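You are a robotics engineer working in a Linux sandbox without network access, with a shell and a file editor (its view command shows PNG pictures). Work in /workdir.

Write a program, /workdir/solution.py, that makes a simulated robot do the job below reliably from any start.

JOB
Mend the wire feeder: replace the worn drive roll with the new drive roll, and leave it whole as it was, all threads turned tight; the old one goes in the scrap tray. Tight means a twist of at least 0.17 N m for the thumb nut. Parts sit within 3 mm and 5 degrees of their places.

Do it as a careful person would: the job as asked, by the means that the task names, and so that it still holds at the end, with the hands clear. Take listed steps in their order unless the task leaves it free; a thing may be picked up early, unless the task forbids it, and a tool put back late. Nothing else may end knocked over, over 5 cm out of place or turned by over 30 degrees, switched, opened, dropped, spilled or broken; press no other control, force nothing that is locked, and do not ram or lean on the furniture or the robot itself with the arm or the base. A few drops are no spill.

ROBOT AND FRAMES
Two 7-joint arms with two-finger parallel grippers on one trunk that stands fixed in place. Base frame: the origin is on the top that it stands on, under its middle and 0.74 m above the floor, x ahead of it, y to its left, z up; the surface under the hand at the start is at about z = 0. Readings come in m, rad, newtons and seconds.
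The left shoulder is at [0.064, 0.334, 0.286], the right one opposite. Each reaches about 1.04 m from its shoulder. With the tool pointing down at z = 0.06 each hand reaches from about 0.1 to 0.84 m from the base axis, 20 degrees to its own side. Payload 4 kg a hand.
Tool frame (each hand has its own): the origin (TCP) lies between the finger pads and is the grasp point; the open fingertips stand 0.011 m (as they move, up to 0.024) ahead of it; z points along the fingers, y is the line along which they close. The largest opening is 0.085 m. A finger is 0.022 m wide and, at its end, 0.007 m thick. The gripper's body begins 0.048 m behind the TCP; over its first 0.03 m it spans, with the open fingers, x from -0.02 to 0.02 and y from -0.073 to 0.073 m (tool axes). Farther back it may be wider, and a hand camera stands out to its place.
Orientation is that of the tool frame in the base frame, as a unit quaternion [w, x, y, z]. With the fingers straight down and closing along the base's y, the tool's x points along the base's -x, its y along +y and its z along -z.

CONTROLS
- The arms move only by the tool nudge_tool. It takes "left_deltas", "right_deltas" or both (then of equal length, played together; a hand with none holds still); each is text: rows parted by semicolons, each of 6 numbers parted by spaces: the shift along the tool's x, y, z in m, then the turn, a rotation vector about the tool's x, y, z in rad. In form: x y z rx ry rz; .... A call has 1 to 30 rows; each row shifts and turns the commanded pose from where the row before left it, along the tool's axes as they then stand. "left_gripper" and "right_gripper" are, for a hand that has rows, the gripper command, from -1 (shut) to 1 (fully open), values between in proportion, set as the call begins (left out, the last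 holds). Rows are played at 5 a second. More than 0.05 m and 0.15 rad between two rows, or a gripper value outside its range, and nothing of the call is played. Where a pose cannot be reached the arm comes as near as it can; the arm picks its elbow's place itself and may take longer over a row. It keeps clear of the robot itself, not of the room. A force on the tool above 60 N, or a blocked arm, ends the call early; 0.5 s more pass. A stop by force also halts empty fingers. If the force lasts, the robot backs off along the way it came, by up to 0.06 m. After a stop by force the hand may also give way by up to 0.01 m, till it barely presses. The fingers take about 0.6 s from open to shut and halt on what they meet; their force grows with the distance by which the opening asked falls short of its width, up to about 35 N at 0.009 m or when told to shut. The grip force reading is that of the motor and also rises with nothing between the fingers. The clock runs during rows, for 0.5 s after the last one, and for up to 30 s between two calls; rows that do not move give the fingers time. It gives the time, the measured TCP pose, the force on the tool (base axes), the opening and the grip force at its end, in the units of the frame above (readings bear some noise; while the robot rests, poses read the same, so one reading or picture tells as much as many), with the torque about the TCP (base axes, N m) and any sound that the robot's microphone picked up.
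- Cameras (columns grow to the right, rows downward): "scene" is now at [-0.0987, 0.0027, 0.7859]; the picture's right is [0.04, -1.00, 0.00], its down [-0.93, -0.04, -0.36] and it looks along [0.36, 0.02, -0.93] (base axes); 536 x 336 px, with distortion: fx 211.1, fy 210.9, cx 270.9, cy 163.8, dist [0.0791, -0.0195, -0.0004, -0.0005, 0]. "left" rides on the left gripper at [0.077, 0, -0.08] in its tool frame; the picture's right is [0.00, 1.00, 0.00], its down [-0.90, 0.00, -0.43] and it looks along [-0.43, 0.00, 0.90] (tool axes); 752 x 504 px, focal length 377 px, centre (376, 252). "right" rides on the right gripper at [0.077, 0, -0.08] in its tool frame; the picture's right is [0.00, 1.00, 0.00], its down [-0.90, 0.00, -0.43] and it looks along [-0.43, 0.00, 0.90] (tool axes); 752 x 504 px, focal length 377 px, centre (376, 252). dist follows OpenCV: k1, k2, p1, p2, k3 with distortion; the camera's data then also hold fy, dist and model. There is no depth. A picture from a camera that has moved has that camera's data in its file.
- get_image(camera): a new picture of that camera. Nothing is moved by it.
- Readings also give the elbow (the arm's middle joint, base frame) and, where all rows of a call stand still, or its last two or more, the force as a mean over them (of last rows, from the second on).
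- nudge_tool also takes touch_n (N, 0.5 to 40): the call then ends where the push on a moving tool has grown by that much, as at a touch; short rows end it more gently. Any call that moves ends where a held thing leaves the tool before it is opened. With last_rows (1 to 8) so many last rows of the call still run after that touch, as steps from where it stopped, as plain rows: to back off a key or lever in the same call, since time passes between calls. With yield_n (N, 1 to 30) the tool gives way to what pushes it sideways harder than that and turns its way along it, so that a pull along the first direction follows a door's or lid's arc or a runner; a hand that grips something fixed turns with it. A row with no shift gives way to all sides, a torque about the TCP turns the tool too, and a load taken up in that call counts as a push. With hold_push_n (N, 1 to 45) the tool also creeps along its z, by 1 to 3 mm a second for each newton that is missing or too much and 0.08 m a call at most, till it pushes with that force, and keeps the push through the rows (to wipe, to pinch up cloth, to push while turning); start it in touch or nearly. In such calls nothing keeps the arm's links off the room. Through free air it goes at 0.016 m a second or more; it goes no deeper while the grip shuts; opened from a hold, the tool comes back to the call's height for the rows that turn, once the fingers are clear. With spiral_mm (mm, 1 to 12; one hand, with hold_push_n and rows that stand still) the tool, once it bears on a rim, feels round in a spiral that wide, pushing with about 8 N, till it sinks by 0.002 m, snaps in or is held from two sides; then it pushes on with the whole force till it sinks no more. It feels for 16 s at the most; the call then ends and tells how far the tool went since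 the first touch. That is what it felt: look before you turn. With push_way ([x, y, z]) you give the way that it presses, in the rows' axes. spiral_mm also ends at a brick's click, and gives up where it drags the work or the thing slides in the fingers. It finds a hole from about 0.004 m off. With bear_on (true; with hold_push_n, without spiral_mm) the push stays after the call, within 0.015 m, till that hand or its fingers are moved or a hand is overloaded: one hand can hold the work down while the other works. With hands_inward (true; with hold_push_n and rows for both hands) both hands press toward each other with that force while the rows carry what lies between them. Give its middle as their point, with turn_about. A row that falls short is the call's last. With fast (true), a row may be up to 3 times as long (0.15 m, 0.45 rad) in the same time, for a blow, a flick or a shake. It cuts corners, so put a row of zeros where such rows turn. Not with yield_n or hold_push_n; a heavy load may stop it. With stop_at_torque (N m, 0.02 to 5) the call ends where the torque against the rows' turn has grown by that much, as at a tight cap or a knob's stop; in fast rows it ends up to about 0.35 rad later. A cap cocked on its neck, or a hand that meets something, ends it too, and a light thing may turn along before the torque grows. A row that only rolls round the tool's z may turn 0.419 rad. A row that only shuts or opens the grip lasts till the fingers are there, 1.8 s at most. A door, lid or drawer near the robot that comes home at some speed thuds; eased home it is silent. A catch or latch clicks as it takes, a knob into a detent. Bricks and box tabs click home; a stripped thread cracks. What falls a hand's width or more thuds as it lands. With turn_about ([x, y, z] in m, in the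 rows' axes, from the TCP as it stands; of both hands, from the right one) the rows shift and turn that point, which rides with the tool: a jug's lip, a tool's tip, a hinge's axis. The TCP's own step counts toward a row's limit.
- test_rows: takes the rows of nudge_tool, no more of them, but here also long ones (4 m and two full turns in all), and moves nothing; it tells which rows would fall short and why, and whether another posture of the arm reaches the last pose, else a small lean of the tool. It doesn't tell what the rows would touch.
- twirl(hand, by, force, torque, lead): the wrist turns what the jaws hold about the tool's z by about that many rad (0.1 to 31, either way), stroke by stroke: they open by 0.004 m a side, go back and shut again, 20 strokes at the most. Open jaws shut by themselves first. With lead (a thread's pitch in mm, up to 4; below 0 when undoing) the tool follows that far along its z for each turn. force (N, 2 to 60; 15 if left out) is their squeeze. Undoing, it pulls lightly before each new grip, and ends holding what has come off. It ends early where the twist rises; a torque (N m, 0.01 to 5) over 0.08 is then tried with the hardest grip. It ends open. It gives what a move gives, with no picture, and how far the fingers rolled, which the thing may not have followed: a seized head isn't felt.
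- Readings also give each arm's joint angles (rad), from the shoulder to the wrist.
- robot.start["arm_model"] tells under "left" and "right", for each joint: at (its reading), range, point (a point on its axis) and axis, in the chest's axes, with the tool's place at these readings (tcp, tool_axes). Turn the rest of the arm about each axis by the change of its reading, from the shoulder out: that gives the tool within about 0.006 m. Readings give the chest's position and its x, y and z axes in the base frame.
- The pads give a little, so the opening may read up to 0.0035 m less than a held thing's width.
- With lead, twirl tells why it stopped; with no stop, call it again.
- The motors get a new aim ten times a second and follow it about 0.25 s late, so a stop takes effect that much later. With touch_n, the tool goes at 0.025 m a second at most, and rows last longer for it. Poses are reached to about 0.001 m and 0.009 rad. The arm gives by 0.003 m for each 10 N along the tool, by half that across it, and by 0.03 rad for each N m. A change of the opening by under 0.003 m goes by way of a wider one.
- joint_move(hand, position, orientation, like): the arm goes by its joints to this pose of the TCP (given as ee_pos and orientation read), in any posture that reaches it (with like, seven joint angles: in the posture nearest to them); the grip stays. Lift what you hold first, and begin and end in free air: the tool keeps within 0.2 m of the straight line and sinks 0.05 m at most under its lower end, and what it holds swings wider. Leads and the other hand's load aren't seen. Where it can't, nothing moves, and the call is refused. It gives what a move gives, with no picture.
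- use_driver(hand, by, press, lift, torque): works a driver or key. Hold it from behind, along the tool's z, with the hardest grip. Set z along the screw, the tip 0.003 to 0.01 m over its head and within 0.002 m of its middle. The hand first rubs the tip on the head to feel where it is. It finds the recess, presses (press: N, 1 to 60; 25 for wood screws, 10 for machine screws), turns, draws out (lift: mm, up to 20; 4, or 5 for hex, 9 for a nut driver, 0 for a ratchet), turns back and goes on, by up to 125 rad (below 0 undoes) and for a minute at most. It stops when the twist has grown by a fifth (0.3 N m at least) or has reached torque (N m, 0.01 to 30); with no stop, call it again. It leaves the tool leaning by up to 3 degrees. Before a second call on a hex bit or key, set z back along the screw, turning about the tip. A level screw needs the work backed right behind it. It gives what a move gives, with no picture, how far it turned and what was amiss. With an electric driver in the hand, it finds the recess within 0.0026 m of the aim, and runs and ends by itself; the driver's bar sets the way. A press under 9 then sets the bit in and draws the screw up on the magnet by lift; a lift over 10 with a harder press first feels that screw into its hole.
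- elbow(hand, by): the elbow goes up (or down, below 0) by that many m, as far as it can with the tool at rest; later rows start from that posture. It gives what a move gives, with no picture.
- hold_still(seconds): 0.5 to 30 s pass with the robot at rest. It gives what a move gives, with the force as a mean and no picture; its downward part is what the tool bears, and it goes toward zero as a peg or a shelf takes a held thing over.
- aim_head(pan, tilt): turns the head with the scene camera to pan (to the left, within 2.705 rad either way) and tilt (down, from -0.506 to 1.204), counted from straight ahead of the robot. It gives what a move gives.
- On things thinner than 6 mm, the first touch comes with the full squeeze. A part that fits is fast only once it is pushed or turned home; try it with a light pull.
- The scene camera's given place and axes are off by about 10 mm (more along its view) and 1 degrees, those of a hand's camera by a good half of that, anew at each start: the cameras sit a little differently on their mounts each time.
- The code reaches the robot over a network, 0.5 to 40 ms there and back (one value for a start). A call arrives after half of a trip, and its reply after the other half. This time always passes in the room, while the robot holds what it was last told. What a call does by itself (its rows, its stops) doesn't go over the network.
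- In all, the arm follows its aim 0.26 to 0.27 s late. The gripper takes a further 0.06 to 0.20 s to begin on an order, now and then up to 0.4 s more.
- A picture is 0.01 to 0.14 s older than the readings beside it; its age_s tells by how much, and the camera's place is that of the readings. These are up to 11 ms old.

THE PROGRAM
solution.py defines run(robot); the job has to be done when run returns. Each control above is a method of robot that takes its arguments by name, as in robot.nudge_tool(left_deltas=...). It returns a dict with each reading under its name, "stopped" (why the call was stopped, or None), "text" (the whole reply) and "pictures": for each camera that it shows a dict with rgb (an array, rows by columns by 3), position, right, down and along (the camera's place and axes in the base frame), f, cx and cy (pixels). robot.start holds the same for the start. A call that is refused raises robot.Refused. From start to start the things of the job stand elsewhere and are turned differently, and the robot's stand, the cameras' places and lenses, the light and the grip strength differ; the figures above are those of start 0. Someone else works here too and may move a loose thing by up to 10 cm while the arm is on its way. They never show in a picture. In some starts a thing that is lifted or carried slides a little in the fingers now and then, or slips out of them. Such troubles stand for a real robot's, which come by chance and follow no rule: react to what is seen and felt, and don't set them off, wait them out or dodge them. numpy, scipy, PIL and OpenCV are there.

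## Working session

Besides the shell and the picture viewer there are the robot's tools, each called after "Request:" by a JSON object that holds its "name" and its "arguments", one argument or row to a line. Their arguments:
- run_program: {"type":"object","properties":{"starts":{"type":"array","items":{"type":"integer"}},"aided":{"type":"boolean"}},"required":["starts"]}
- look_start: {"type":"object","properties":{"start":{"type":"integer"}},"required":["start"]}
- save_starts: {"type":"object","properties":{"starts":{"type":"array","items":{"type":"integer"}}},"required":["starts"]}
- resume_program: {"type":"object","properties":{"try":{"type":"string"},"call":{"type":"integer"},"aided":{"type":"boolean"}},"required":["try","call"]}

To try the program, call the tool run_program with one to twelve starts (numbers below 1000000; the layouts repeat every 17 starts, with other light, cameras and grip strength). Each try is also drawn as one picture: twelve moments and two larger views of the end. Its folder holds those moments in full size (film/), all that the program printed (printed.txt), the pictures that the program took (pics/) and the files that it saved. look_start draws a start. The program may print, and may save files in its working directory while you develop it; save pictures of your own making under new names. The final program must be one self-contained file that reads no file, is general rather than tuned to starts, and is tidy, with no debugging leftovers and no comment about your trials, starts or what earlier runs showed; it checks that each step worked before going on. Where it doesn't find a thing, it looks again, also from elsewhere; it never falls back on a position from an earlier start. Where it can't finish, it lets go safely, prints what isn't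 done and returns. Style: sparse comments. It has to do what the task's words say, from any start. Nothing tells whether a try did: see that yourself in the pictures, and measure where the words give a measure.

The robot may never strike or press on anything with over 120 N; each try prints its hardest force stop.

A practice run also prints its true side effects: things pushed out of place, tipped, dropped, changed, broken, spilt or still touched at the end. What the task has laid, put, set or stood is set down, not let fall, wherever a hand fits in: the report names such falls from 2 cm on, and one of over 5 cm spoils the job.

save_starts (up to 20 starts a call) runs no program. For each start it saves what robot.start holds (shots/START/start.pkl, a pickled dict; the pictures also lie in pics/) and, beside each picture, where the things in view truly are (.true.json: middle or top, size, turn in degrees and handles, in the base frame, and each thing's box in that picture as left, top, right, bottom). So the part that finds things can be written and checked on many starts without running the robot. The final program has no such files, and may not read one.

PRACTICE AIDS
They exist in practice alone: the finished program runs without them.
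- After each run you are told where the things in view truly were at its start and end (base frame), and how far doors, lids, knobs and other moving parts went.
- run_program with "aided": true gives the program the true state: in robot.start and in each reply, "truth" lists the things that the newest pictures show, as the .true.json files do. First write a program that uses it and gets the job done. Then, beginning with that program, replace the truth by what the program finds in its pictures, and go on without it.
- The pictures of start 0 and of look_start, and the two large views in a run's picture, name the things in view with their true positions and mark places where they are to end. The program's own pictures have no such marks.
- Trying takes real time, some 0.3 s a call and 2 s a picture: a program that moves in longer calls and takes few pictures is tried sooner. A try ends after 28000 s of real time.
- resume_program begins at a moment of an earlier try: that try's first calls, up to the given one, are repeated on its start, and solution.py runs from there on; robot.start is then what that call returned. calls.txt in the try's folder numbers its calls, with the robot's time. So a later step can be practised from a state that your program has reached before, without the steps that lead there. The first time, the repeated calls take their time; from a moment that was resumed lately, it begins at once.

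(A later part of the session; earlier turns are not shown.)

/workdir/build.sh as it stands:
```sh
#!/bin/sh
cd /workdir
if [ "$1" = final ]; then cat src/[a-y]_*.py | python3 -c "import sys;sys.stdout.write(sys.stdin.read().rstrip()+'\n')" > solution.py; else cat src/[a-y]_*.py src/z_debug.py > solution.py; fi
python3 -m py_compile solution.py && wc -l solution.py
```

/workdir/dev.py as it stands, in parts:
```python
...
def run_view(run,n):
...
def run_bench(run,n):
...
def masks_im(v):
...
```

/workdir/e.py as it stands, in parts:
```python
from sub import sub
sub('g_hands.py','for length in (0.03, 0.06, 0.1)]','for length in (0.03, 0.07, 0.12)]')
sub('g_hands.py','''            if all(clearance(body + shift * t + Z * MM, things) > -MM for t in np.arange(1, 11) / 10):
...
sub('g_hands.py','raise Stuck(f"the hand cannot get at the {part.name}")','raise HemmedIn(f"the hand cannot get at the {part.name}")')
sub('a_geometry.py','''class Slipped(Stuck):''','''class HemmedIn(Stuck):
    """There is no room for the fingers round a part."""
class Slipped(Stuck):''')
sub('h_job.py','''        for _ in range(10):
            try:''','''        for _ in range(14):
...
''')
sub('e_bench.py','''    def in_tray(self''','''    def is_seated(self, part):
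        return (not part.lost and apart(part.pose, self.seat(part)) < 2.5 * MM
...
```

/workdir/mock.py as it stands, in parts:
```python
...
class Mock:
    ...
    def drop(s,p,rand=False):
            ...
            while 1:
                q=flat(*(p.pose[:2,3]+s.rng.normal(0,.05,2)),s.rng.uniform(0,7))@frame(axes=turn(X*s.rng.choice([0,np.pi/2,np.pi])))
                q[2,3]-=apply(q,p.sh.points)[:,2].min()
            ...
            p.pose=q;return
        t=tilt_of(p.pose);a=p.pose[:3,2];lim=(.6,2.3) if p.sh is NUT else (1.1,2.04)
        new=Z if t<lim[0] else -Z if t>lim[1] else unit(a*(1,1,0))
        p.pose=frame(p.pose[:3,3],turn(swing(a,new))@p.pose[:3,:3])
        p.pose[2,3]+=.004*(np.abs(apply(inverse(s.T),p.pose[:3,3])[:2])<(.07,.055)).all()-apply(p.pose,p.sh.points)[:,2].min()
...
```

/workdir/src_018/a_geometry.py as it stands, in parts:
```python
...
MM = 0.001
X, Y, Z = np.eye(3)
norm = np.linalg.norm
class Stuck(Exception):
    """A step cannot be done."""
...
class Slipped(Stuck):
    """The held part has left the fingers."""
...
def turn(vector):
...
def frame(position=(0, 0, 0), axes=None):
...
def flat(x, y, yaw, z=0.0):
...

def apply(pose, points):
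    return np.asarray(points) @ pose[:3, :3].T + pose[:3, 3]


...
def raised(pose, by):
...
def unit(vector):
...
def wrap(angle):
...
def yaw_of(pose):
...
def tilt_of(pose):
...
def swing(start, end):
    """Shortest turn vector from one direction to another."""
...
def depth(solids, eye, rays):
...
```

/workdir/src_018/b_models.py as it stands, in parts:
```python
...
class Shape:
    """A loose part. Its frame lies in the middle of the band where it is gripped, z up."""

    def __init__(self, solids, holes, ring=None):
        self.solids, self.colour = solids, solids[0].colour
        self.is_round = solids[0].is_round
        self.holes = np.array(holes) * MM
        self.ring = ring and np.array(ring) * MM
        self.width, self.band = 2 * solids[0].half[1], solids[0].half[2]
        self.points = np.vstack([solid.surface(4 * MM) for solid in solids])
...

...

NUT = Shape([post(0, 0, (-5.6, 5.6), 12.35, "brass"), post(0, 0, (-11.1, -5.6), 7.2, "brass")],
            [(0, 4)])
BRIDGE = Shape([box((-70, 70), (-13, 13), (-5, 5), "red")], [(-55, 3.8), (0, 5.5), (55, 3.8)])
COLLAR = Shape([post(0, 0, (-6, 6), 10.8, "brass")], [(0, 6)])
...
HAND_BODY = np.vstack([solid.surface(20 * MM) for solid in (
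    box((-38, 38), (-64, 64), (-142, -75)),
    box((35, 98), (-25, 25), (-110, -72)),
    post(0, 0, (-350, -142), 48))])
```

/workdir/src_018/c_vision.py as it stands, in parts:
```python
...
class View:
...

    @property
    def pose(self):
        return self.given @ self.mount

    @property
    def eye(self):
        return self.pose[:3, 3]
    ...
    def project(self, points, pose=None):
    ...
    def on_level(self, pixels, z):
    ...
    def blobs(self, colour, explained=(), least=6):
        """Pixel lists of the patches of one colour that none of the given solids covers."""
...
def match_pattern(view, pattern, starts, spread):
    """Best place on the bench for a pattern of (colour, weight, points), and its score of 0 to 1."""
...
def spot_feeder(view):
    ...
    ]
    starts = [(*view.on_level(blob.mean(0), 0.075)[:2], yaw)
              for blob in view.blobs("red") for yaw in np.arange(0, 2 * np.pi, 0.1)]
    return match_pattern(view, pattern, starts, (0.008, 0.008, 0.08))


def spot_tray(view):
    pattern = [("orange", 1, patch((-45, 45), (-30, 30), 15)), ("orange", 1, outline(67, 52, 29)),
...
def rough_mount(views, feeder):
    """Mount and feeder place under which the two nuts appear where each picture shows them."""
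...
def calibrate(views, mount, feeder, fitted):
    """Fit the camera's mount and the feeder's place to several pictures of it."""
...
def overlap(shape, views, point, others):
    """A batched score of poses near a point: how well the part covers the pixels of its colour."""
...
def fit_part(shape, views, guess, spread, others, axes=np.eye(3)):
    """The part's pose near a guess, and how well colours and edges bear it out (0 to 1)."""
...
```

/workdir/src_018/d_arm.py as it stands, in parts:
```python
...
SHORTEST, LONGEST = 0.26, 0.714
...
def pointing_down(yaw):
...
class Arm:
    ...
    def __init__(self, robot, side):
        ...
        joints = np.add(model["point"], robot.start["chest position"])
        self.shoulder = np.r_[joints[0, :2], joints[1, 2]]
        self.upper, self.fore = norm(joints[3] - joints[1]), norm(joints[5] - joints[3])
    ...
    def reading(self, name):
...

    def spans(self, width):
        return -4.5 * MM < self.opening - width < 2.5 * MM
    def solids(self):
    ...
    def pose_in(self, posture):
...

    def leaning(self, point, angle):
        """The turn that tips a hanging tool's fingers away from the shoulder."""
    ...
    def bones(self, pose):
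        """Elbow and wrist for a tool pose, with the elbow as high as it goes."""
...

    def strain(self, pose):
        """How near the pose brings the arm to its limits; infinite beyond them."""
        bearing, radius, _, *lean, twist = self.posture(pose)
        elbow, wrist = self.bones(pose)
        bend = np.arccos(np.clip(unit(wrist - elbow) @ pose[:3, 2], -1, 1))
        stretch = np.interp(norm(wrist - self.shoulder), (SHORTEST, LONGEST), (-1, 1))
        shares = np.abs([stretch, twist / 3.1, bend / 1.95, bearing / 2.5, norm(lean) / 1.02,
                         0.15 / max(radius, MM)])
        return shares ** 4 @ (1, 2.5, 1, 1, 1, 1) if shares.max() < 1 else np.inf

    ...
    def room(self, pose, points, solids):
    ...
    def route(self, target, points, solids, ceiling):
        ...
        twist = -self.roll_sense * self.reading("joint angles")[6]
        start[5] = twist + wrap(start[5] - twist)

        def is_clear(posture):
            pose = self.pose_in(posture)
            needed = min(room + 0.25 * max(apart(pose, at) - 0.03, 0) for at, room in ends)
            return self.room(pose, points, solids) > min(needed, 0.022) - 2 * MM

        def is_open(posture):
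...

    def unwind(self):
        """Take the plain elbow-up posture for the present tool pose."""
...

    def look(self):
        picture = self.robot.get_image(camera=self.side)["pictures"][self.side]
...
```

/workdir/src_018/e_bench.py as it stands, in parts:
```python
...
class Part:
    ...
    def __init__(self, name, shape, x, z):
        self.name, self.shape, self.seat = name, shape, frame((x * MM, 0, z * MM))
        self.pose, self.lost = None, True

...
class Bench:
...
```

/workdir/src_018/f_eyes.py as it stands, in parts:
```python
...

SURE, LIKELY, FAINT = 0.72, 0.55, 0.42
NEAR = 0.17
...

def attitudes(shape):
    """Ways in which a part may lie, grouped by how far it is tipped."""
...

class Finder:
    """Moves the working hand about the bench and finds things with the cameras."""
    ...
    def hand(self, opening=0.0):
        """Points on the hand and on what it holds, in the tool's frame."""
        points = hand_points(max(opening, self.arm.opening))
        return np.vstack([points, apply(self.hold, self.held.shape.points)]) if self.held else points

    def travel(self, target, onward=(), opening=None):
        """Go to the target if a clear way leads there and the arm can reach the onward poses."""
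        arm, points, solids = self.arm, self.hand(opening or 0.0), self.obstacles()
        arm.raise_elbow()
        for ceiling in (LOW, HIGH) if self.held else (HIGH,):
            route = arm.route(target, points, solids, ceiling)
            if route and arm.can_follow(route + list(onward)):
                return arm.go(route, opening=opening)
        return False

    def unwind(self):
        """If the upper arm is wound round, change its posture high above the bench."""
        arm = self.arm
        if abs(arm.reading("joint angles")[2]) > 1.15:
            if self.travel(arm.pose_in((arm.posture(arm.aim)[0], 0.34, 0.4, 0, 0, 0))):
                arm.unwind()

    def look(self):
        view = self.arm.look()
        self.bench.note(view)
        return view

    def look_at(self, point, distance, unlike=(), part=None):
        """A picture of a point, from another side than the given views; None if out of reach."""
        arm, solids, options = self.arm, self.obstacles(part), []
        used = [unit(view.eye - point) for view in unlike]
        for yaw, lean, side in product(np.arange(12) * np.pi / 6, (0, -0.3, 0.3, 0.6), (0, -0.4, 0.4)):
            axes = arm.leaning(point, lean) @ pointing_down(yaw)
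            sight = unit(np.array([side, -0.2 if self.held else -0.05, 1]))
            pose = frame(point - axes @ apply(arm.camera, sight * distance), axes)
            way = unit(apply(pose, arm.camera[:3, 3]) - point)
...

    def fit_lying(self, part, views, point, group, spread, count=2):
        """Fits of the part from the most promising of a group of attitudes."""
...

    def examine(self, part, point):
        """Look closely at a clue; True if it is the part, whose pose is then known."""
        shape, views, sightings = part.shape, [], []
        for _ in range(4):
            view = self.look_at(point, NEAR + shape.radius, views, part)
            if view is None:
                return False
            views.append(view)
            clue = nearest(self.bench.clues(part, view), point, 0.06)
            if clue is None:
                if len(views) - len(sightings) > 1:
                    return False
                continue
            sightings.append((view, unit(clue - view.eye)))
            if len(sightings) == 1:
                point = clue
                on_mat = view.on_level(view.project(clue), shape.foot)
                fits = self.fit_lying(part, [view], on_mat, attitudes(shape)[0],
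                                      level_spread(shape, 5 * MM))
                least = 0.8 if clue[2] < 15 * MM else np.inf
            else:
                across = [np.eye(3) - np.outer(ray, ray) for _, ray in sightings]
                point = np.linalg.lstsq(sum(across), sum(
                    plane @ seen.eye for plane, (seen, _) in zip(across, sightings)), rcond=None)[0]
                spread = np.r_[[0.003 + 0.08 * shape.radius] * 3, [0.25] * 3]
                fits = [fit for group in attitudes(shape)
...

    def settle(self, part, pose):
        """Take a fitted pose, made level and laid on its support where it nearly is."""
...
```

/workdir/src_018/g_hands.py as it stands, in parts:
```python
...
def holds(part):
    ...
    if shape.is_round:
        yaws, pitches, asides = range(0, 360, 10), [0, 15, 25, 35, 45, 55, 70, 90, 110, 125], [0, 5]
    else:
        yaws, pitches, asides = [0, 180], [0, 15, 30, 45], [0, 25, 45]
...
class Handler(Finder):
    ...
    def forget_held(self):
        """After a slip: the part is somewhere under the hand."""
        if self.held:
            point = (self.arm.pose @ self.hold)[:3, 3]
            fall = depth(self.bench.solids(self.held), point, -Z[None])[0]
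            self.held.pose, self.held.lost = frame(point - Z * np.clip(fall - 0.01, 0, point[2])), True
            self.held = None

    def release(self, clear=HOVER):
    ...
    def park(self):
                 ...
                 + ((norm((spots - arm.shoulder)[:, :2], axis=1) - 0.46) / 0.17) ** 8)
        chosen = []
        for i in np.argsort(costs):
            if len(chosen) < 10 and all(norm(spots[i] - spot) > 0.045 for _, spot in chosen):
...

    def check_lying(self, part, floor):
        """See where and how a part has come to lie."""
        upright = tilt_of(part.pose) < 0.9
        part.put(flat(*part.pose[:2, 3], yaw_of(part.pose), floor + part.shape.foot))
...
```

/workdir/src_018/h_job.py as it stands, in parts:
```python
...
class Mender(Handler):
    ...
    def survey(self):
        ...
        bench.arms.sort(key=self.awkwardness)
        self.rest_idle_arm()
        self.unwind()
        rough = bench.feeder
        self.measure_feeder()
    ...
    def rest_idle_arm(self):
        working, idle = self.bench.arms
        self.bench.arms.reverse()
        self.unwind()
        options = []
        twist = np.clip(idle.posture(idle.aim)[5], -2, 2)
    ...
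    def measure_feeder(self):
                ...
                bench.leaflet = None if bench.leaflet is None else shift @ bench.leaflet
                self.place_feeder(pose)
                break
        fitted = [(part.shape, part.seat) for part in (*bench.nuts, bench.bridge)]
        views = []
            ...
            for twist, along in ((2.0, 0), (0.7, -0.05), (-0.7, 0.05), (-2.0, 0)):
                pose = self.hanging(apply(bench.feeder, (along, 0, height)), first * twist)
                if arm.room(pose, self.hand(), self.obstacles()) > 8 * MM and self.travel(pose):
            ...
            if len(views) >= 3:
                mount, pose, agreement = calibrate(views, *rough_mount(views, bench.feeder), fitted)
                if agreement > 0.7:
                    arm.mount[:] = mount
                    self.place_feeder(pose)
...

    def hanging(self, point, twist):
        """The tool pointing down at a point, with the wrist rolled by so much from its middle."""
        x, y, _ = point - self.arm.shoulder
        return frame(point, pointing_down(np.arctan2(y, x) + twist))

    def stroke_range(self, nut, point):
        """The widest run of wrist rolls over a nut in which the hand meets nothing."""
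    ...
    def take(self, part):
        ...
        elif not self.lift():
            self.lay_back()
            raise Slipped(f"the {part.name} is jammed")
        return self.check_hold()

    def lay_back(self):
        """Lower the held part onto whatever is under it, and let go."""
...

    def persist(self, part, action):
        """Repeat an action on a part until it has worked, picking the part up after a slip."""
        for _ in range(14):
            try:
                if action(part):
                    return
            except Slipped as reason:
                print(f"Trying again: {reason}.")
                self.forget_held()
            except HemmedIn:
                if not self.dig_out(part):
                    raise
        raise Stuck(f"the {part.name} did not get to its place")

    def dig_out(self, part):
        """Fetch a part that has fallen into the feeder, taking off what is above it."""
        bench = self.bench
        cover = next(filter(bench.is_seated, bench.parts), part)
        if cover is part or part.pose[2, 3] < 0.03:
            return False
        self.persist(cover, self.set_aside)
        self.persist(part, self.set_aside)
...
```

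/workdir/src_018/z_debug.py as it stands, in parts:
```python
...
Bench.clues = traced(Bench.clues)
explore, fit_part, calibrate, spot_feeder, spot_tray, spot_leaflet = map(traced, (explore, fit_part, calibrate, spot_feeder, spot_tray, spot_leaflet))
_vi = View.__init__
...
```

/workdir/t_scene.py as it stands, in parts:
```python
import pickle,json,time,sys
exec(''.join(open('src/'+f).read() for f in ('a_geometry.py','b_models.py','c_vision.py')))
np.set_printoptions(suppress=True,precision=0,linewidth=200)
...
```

```bash
cd /workdir && python3 - <<'E'
from sub import sub
# shapes: stable attitudes
sub('b_models.py','''    """A loose part. Its frame lies in the middle of the band where it is gripped, z up."""

    def __init__(self, solids, holes, ring=None):
        self.solids, self.colour = solids, solids[0].colour
''','''    """A loose part. Its frame lies in the middle of the band where it is gripped, z up.

    `tips` are the angles from upright at which it can rest on a level face.
    """

    def __init__(self, solids, holes, ring=None, tips=(0, np.pi / 2)):
        self.solids, self.colour, self.tips = solids, solids[0].colour, tips
''')
sub('b_models.py',"            [(0, 4)])","            [(0, 4)], tips=(0, 0.82, np.pi / 2, np.pi))")
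# feeder heading
sub('c_vision.py','''    starts = [(*view.on_level(blob.mean(0), 0.075)[:2], yaw)
              for blob in view.blobs("red") for yaw in np.arange(0, 2 * np.pi, 0.1)]
    return match_pattern(view, pattern, starts, (0.008, 0.008, 0.08))
''','''    starts = [(*view.on_level(blob.mean(0), 0.075)[:2], yaw)
              for blob in view.blobs("red") for yaw in np.arange(0, 2 * np.pi, 0.1)]
    pose, _ = match_pattern(view, pattern, starts, (0.008, 0.008, 0.08))
    starts = [(*pose[:2, 3], yaw_of(pose) + flip) for flip in (0, np.pi) if pose is not None]
    return match_pattern(view, pattern, starts, (0.008, 0.008, 0.08))
''')
open('src/c_vision.py','a').write('''def fit_tipped(shape, views, point, tip, spread, others):
    """Fits of a part tipped by about so much, from the two most promising headings."""
    yaws = np.arange(12) * np.pi / 6 if shape.is_round else np.arange(24) * np.pi / 24
    starts = np.array([frame(point, turn(Z * yaw) @ turn(X * tip)) for yaw in yaws])
    order = np.argsort(-overlap(shape, views, point, others)(starts))
    count = 1 if shape.is_round and tip % np.pi == 0 else 2
    return [fit_part(shape, views, start, spread, others) for start in starts[order[:count]]]


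def locate(shape, views, point, others):
    """A part's likeliest pose near a point and its merit: at rest on the bench, or lying anyhow."""
    fits = [(None, 0.0)]
    floor = 0.1 - depth(others, point * (1, 1, 0) + Z * 0.1, -Z[None])[0]
    if floor < 5 * MM:
        spread = 5 * MM, 5 * MM, 0, 0, 0, 0.25 if shape.is_round else 0.06
        for tip in shape.tips:
            height = floor - (shape.points @ turn(X * tip)[2]).min()
            start = views[-1].on_level(views[-1].project(point), height)
            fits += fit_tipped(shape, views, start, tip, spread, others)
    if len(views) > 1:
        spread = np.r_[[0.003 + 0.08 * shape.radius] * 3, [0.25] * 3]
        fits += [(pose, 0.9 * merit) for tip in {0.82, *shape.tips}
                 for pose, merit in fit_tipped(shape, views, point, tip, spread, others)
                 if apply(pose, shape.points)[:, 2].min() > -3 * MM]
    return max(fits, key=lambda fit: fit[1])


''')
s=open('src/f_eyes.py').read()
a=s.index('def attitudes(shape):'); b=s.index('class Finder:')
s=s[:a]+'''def crossing(views, points):
    """Where the lines of sight from several views, each through its own point, come nearest."""
    rays = [unit(point - view.eye) for view, point in zip(views, points)]
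    planes = [np.eye(3) * 1.0001 - np.outer(ray, ray) for ray in rays]
    return np.linalg.solve(sum(planes), sum(map(np.matmul, planes, points)))


'''+s[b:]
a=s.index('    def fit_lying('); b=s.index('    def settle(')
s=s[:a]+'''    def examine(self, part, point):
        """Look closely at a clue; True if it is the part, whose pose is then known."""
        shape, others, views, sightings = part.shape, self.bench.solids(part), [], {}
        rival = {NUT: COLLAR, COLLAR: NUT}.get(shape)
        while len(views) < min(len(sightings) + 2, 4):
            view = self.look_at(point, NEAR + shape.radius, views, part)
            if view is None:
                return False
            views.append(view)
            clue = nearest(self.bench.clues(part, view), point, 0.06)
            if clue is None:
                continue
            sightings[view] = clue
            point = crossing(sightings, list(sightings.values()))
            pose, merit = locate(shape, list(sightings), point, others)
            rival_merit = locate(rival, list(sightings), point, others)[1] if rival else 0
            least = (0.8 if shape.reversible else 1, SURE, FAIR, FAIR)[len(sightings) - 1]
            if merit > max(least, rival_merit):
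                self.settle(part, pose)
                return True
            if rival_merit > max(SURE, merit + 0.1):
                return False
        return False

'''+s[b:]
s=s.replace("SURE, LIKELY, FAINT = 0.72, 0.55, 0.42","SURE, LIKELY, FAIR, FAINT = 0.72, 0.55, 0.5, 0.42")
open('src/f_eyes.py','w').write(s)
E
cat > t_loc.py <<'E'
from dev import *
import re
def br(x): return '<%.1f %.1f %.1f t%.0f>'%(*x[:3,3]*1e3,np.degrees(tilt_of(x))) if x is not None else '-'
for run in sys.argv[2:]:
    L=open(f'runs/{run}/trace.txt').read().split('\n')
    for i,l in enumerate(L):
        m=re.match(r'(\d+) \d+ +examine (.*) \((.*)\)$',l)
        if not m or not re.search(sys.argv[1],m.group(2)): continue
        n=int(m.group(1));b=run_bench(run,n);part=[p for p in b.parts if p.name==m.group(2)][0];point=np.array(m.group(3).split(),float)/1e3
        ids=[]
        for k in L[i+1:]:
            if 'examine' in k: break
            ids+=[int(x) for x in re.findall(r'look_at.*-> v(\d+)',k)]
        S={};out=[]
        for j in ids:
            v=run_view(run,j);c=nearest(b.clues(part,v),point,.06)
            if c is None: continue
            S[v]=c;point=crossing(S,list(S.values()));t=time.time()
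            p,me=locate(part.shape,list(S),point,b.solids(part));r={NUT:COLLAR,COLLAR:NUT}.get(part.shape)
            out.append('%s %.2f/%.2f'%(br(p),me,locate(r,list(S),point,b.solids(part))[1] if r else 0))
        print(run[4:],ids,part.name[:6],' | '.join(out),flush=True)
E
export OMP_NUM_THREADS=1 OPENBLAS_NUM_THREADS=1
(python3 t_loc.py 'nut|collar' 018_start5 018_start32 018_start12 > m1.log 2>&1 &) ; python3 t_loc.py 'nut|collar' 018_start2 ; sleep 20; cat m1.log; python3 -c "
from dev import *
v=run_view('018_start1',12); v.mount=np.eye(4); p,m=spot_feeder(v); print(p[:3,3],np.degrees(yaw_of(p)),m)"
```

```text
start2 [316] second <368.5 -6.1 5.6 t180> 0.90/0.69
start2 [332] second <369.9 -7.9 5.6 t180> 0.90/0.64
start2 [347] second <370.5 -8.9 5.6 t180> 0.92/0.66
start2 [374, 377] second <210.3 59.4 5.6 t180> 0.86/0.75 | <210.3 59.5 5.6 t180> 0.89/0.71
start2 [390, 393] second <210.3 75.7 5.6 t180> 0.87/0.73 | <210.4 75.7 5.6 t180> 0.88/0.74
start2 [405, 408] second <210.8 80.7 5.6 t180> 0.76/0.65 | <210.8 80.8 5.6 t180> 0.85/0.66
start2 [421, 424] second <201.0 98.4 5.6 t180> 0.86/0.73 | <201.0 98.2 5.6 t180> 0.89/0.72
start2 [437, 440, 443] second <195.0 109.2 5.6 t180> 0.68/0.60 | <195.1 109.3 5.6 t180> 0.80/0.65 | <195.2 109.3 5.6 t180> 0.84/0.64
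start2 [486, 489] second <209.8 62.6 5.6 t180> 0.84/0.71 | <209.6 62.4 5.6 t180> 0.90/0.74
start2 [512, 515] second <213.6 67.9 12.2 t90> 0.74/0.69 | <214.2 67.3 12.2 t90> 0.73/0.59
start2 [540, 543] second <204.7 58.5 12.8 t47> 0.87/0.64 | <204.8 58.7 12.8 t47> 0.92/0.58
start5 [94, 98] first  <167.4 -262.2 5.6 t180> 0.92/0.73 | <167.5 -261.9 5.6 t180> 0.89/0.70
start5 [188] collar <245.5 -249.1 6.0 t0> 0.83/0.53
start5 [315, 318] second <238.9 -196.1 5.6 t180> 0.91/0.69 | <238.8 -196.0 5.6 t180> 0.91/0.71
start5 [331, 334] second <225.3 -193.2 5.6 t180> 0.88/0.69 | <225.3 -193.4 5.6 t180> 0.90/0.70
start5 [346, 349] second <187.0 -183.3 12.2 t90> 0.63/0.63 | <187.9 -183.4 12.6 t109> 0.71/0.56
start5 [366, 369] second <173.2 -245.5 12.8 t47> 0.76/0.66 | <173.6 -245.2 12.8 t47> 0.71/0.61
start5 [404, 411] second <159.6 -174.3 5.6 t180> 0.92/0.65 | <159.6 -174.2 5.6 t180> 0.88/0.68
start5 [440, 447] second <149.6 -170.6 5.6 t180> 0.92/0.63 | <149.7 -170.5 5.6 t180> 0.90/0.67
start5 [460, 466] second <133.4 -161.2 5.6 t180> 0.90/0.66 | <133.6 -161.1 5.6 t180> 0.90/0.68
start5 [479, 483, 490] second <119.6 -149.1 5.6 t180> 0.91/0.65 | <119.8 -149.1 5.6 t180> 0.77/0.60 | <119.8 -149.0 5.6 t180> 0.81/0.59
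[ 0.27 -0.07  0.  ] 130.80911295689225 0.82627624
```

```bash
cd /workdir && cat m1.log | tail -8; python3 -c "
from dev import *
v=run_view('018_start1',12); 
a=masks_im(v); b=np.clip(v.rgb,0,255).astype(np.uint8); b[v.masks['mat']]=(0,200,0)
Image.fromarray(np.hstack([a,b])).save('pics/m.png')"
```

```text
start5 [346, 349] second <187.0 -183.3 12.2 t90> 0.63/0.63 | <187.9 -183.4 12.6 t109> 0.71/0.56
start5 [366, 369] second <173.2 -245.5 12.8 t47> 0.76/0.66 | <173.6 -245.2 12.8 t47> 0.71/0.61
start5 [404, 411] second <159.6 -174.3 5.6 t180> 0.92/0.65 | <159.6 -174.2 5.6 t180> 0.88/0.68
start5 [440, 447] second <149.6 -170.6 5.6 t180> 0.92/0.63 | <149.7 -170.5 5.6 t180> 0.90/0.67
start5 [460, 466] second <133.4 -161.2 5.6 t180> 0.90/0.66 | <133.6 -161.1 5.6 t180> 0.90/0.68
start5 [479, 483, 490] second <119.6 -149.1 5.6 t180> 0.91/0.65 | <119.8 -149.1 5.6 t180> 0.77/0.60 | <119.8 -149.0 5.6 t180> 0.81/0.59
start5 [516, 523] second <143.9 -176.0 11.1 t0> 0.87/0.67 | <145.2 -174.1 5.6 t180> 0.88/0.66
start32 [154, 157] second - 0.00/0.00 | <223.1 -53.7 93.6 t1> 0.83/0.60
```

View /workdir/pics/m.png

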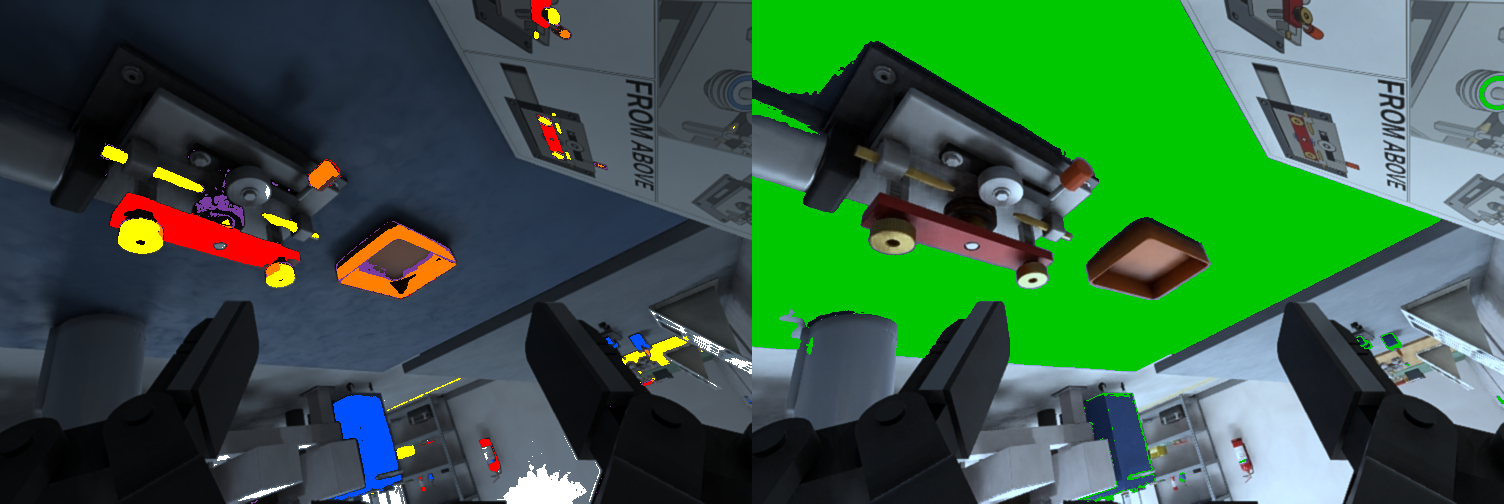

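```bash
cd /workdir && python3 - <<'E'
from sub import sub
sub('c_vision.py','''    pose, _ = match_pattern(view, pattern, starts, (0.008, 0.008, 0.08))
    starts = [(*pose[:2, 3], yaw_of(pose) + flip) for flip in (0, np.pi) if pose is not None]
''','')
sub('f_eyes.py',"if merit > max(least, rival_merit):","if merit > max(least, rival_merit - 0.04):")
sub('a_geometry.py','''def apply(pose, points):''','''def half_turned(pose):
    return pose @ flat(0, 0, np.pi)


def apply(pose, points):''')
sub('h_job.py','''                self.place_feeder(pose)
                break
''','''                self.place_feeder(pose if pose[0] @ bench.feeder[0] > 0 else half_turned(pose))
                break
'''.replace("pose[0] @ bench.feeder[0]","pose[:, 0] @ bench.feeder[:, 0]"))
sub('h_job.py','''                mount, pose, agreement = calibrate(views, *rough_mount(views, bench.feeder), fitted)
                if agreement > 0.7:
''','''                mount, pose = rough_mount(views, bench.feeder)
                fits = [calibrate(views, mount, way, fitted) for way in (pose, half_turned(pose))]
                mount, pose, agreement = max(fits, key=lambda fit: fit[2])
                if agreement > 0.7:
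''')
sub('h_job.py','''        self.rest_idle_arm()
        self.unwind()
''','''        self.rest_idle_arm()
''')
sub('h_job.py','''        self.bench.arms.reverse()
        self.unwind()
''','''        self.bench.arms.reverse()
''')
# wrist bend
sub('d_arm.py','''    def strain(self, pose):
        """How near the pose brings the arm to its limits; infinite beyond them."""
        bearing, radius, _, *lean, twist = self.posture(pose)
        elbow, wrist = self.bones(pose)
        bend = np.arccos(np.clip(unit(wrist - elbow) @ pose[:3, 2], -1, 1))
        stretch = np.interp(norm(wrist - self.shoulder), (SHORTEST, LONGEST), (-1, 1))
        shares = np.abs([stretch, twist / 3.1, bend / 1.95, bearing / 2.5, norm(lean) / 1.02,
                         0.15 / max(radius, MM)])
''','''    def bend(self, pose):
        """How far the tool is bent down from the forearm's line; below zero the wrist may flip."""
        elbow, wrist = self.bones(pose)
        outward = unit((wrist - self.shoulder) * (1, 1, 0))
        tool, forearm = (np.arctan2(-way[2], way @ outward) for way in (pose[:3, 2], wrist - elbow))
        return tool - forearm

    def strain(self, pose):
        """How near the pose brings the arm to its limits; infinite beyond them."""
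        bearing, radius, _, *lean, twist = self.posture(pose)
        stretch = np.interp(norm(self.bones(pose)[1] - self.shoulder), (SHORTEST, LONGEST), (-1, 1))
        bend = np.interp(self.bend(pose), (0.08, 1.95), (-1, 1))
        shares = np.abs([stretch, twist / 3.1, bend, bearing / 2.5, norm(lean) / 1.02,
                         0.15 / max(radius, MM)])
''')
sub('d_arm.py','''            return self.room(pose, points, solids) > min(needed, 0.022) - 2 * MM
''','''            return (self.bend(pose) > least_bend
                    and self.room(pose, points, solids) > min(needed, 0.022) - 2 * MM)
''')
sub('d_arm.py','''        start[5] = twist + wrap(start[5] - twist)
''','''        start[5] = twist + wrap(start[5] - twist)
        least_bend = min(self.bend(self.aim), 0.08) - 0.05
''')
s=open('src/d_arm.py').read()
a=s.index('    def unwind(self):'); b=s.index('    def look(self):')
s=s[:a]+'''    def unwind(self, posture):
        """Go by the joints to a nearby posture, with the elbow up and nothing wound round."""
        pose = self.pose_in(posture)
        orientation = np.roll(Rotation.from_matrix(pose[:3, :3]).as_quat(), 1)
        like = np.array([self.swing_sense * posture[0], 0.1, 0, 1.5, 0, 1.5, 0])
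        with suppress(self.robot.Refused):
            self.reply = self.robot.joint_move(hand=self.side, position=pose[:3, 3].tolist(),
                                               orientation=orientation.tolist(), like=like.tolist())
            self.aim = self.pose

'''+s[b:]
s=s.replace('''    def spans(self, width):''','''    @property
    def is_wound(self):
        """Whether the upper arm or the forearm is turned round, which costs much of the reach."""
        return np.abs(self.reading("joint angles")[[2, 4]]).max() > 1.65

    def spans(self, width):''')
open('src/d_arm.py','w').write(s)
s=open('src/f_eyes.py').read()
a=s.index('    def travel('); b=s.index('    def look(self):')
s=s[:a]+'''    def travel(self, target, onward=(), opening=None):
        """Go to the target if a clear way leads there and the arm can reach the onward poses."""
        self.arm.raise_elbow()
        if self.arm.is_wound and not self.held:
            self.unwind()
        return self.follow_route(target, onward, opening)

    def follow_route(self, target, onward=(), opening=None):
        arm, points, solids = self.arm, self.hand(opening or 0.0), self.obstacles()
        for ceiling in (LOW, HIGH) if self.held else (HIGH,):
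            route = arm.route(target, points, solids, ceiling)
            if route and arm.can_follow(route + list(onward)):
                return arm.go(route, opening=opening)
        return False

    def unwind(self):
        """Change the arm's posture high above the bench."""
        arm = self.arm
        for bearing in arm.posture(arm.aim)[0] + np.array([0, 0.5, -0.5, 1, -1]):
            postures = [(bearing, radius, 0.38, 0, 0, 0) for radius in (0.34, 0.42, 0.24)]
            poses = [arm.pose_in(posture) for posture in postures]
            if (all(arm.room(pose, self.hand(), self.obstacles()) > 0.029 for pose in poses)
                    and self.follow_route(poses[0])):
                for posture in postures[1:] + postures:
                    arm.unwind(posture)
                    if not arm.is_wound:
                        return
        raise Stuck("the arm cannot take its working posture")

'''+s[b:]
open('src/f_eyes.py','w').write(s)
# grasps of upturned parts
sub('g_hands.py','''        yaws, pitches, asides = range(0, 360, 10), [0, 15, 25, 35, 45, 55, 70, 90, 110, 125], [0, 5]
''','''        yaws, asides = range(0, 360, 10), [0, 5]
        pitches = [0, 15, 25, 35, 45, 55, 70, 90, 110, 125, 145, 155]
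''')
sub('g_hands.py',"upright = tilt_of(part.pose) < 0.9","upright = tilt_of(part.pose) < 0.5")
# parking
sub('e_bench.py',"self.pose, self.lost = None, True","self.pose, self.lost, self.parked_at = None, True, []")
s=open('src/g_hands.py').read()
a=s.index('        chosen = []\n        for i in np.argsort(costs):'); b=s.index('    def check_lying(')
s=s[:a]+'''        for used in part.parked_at:
            costs += norm(spots - used, axis=1) < 0.06
        chosen, solids = [], self.obstacles()
        for i in np.argsort(costs):
            if len(chosen) < 16 and all(norm(spots[i] - spot) > 0.045 for _, spot in chosen):
                regrips = [self.hanging(spots[i] + Z * 0.025, twist) for twist in range(-2, 3)]
                barred = sum(arm.room(pose, HAND_BODY, solids) < 0.01 for pose in regrips)
                chosen.append((costs[i] + 0.4 * barred ** 2, spots[i]))
        self.set_down(sorted(chosen, key=lambda option: option[0])[:10])
        part.parked_at.append(part.pose[:3, 3])
        self.check_lying(part, 0.0)

'''+s[b:]
open('src/g_hands.py','w').write(s)
h='''    def hanging(self, point, twist):
        """The tool pointing down at a point, with the wrist rolled by so much from its middle."""
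        x, y, _ = point - self.arm.shoulder
        return frame(point, pointing_down(np.arctan2(y, x) + twist))

'''
sub('h_job.py',h,'')
sub('d_arm.py','    def leaning(self, point, angle):',h.replace('self.arm.shoulder','self.shoulder')+'    def leaning(self, point, angle):')
sub('g_hands.py','self.hanging(','arm.hanging(')
s=open('src/h_job.py').read().replace('self.hanging(','self.arm.hanging(')
a=s.index('    def persist('); b=s.index('    def dig_out(')
s=s[:a]+'''    def persist(self, part, action):
        """Repeat an action on a part until it has worked, starting afresh after a setback."""
        setbacks = 0
        for _ in range(16):
            try:
                if action(part):
                    return
            except Slipped as reason:
                print(f"Trying again: {reason}.")
                self.forget_held()
            except Stuck as reason:
                setbacks += 1
                if setbacks > 2:
                    raise
                print(f"Trying again: {reason}.")
                self.let_go()
                if not (isinstance(reason, HemmedIn) and self.dig_out(part)):
                    part.lost = True
        raise Stuck(f"the {part.name} did not get to its place")

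'''+s[b:]
a=s.index('    def lay_back('); b=s.index('    def persist(')
s=s[:a]+'''    def let_go(self):
        """Lower what is held onto whatever is under it, and open the fingers."""
        part = self.held
        if part:
            try:
                self.arm.feel(raised(self.arm.aim, -self.arm.aim[2, 3]), 4, 4 * MM)
                self.release()
            except Slipped:
                self.forget_held()
            part.lost = True

'''+s[b:]
s=s.replace('''            self.lay_back()
            raise Slipped(f"the {part.name} is jammed")''','''            self.let_go()
            raise Slipped(f"the {part.name} is jammed")''')
s=s.replace('''        if self.held:
            try:
                self.lay_back()
            except Slipped:
                self.held = None
''','''        self.let_go()
''')
for k in ('pose = self.arm.hanging(apply','pulled = self.arm.hanging(','yaw_of(self.arm.hanging('): 
    assert k in s; s=s.replace(k,k.replace('self.arm.','arm.'))
open('src/h_job.py','w').write(s)
# mock: attitudes of the nut
s=open('mock.py').read()
s=s.replace("s.rng.choice([0,np.pi/2,np.pi])","s.rng.choice([*p.sh.tips,np.pi])")
s=s.replace("lim=(.6,2.3) if p.sh is NUT","lim=(.6,2.06) if p.sh is NUT").replace("        p.pose=frame(p.pose[:3,3],turn(swing(a,new))","        if p.sh is NUT and .6<t<1.24: new=new*np.sin(.82)+Z*np.cos(.82)\n        p.pose=frame(p.pose[:3,3],turn(swing(a,new))")
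open('mock.py','w').write(s)
E
./build.sh; export OMP_NUM_THREADS=1 OPENBLAS_NUM_THREADS=1
(timeout 560 python3 mock.py "slip=0.015,move=0.3,seed=2" 0 2 4 6 > m1.log 2>&1 &) ; timeout 560 python3 mock.py "slip=0.015,move=0.3,seed=2" 1 3 5 7 > m2.log 2>&1; grep -hv "slipped out" m1.log m2.log
```

```text
1964 solution.py
The feeder is mended.
0 OK sim 885 cpu 132 calls 394 pics 90 room 16 ['slip red26 tilt 1.6', 'slip brass21 tilt 0.0', 'slip rust40 tilt 0.0', 'movedtray', 'slip rust40 tilt 1.6', 'slip rust40 tilt 0.0', 'moved0', 'HIT -4.9 at 544']
The feeder is mended.
2 OK sim 799 cpu 133 calls 350 pics 73 room 14 ['slip brass24 tilt 3.1', 'slip brass21 tilt 0.0', 'moved2', 'moved5', 'slip brass24 tilt 0.0']
The feeder is mended.
1 OK sim 951 cpu 261 calls 448 pics 110 room 9 ['slip brass21 tilt 0.0', 'slip blue40 tilt 0.0', 'moved1', 'moved3', 'slip brass24 tilt 1.6', 'slip brass24 tilt 0.8', 'slip brass24 tilt 3.1', 'moved0']
The feeder is mended.
3 OK sim 970 cpu 226 calls 439 pics 104 room -2 ['slip brass24 tilt 3.1', 'moved1', 'slip rust40 tilt 0.0', 'slip rust40 tilt 0.0', 'slip rust40 tilt 0.0', 'HIT -1.6 at 423', 'HIT -1.6 at 423', 'HIT -2.0 at 423']
```

```bash
cd /workdir && sed -i "s/explore, fit_part, calibrate, spot_feeder, spot_tray, spot_leaflet = map(traced, (explore, fit_part,/locate, explore, calibrate, spot_feeder, spot_tray, spot_leaflet = map(traced, (locate, explore,/" src/z_debug.py && cat >> src/z_debug.py <<'E'
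import sys
_fp, _fpt = fit_part, traced(fit_part)
def fit_part(*a): return (_fp if sys._getframe(1).f_code.co_name == 'fit_tipped' else _fpt)(*a)
E
./build.sh; cat drops.txt >> solution.py; cat rep.py
```

```text
1967 solution.py
import sys,re,glob
for R in sorted(sum((glob.glob('runs/'+a+'*') for a in sys.argv[1:]),[])):
    L=open((glob.glob(R+'/trace.txt')+[R+'/printed.txt'])[0]).read().splitlines();C=open(R+'/calls.log').read().splitlines();o=[]
    inex=0
    for l in L:
        t=' '.join(l.split())
        if ' examine ' in l: inex=not('->' in l or '!!' in l)
        if l.startswith('=='): o.append('\n  ['+' '.join(t.split()[1:4])+']')
        elif 'calibrate' in l: o.append('cal'+t[t.index('->')+2:])
        elif re.search(r'!!|Stopped|mended|Error|could not|^real',l): o.append(t+';')
        elif re.search(r' find \w',l) or ' park' in l and '[' in o[-1] and 'fit' in o[-1]: o.append(t.split()[0]+' '+t.split()[2]+';')
        elif '-> False' in l: o.append(t.split()[0]+' '+t.split()[2]+' F'+t[t.index('-> False')+8:]+';')
        elif 'fit_part' in l and not inex and float(t.split()[-1][:-1])<.72: o.append('%s %s=%s'%(t.split()[0],t.split()[3],t.split()[-1][:-1]))
        elif 'hover_over' in l and 't180' not in l: o.append(t.split()[0]+' hold'+t[t.index('->')+2:])
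        elif ' tighten ' in l:
            n=int(t.split()[0]);m=[]
            while 'deltas=1 p' in C[n-1]: m.insert(0,re.search(r' M(\S+)',C[n-1]).group(1));n-=1
            o.append('M '+' '.join(m))
    s=' '.join(o);s=re.sub(r'\n  \[[^]]*\] (?=\n)','',s)
    print(R[5:],s[:2500])
    for l in C:
        if 'spiral' in l or '|' in l or ('stopped' in l and not re.search('changed by as|torque grew|left the tool',l)): print('    ',re.sub(r' q\[.*e\[[^]]*\]','',l)[:220])
    print('    refused tests',sum('test_' in l and len(l)>40 for l in C),'elbows',sum('elbow' in l for l in C))
```

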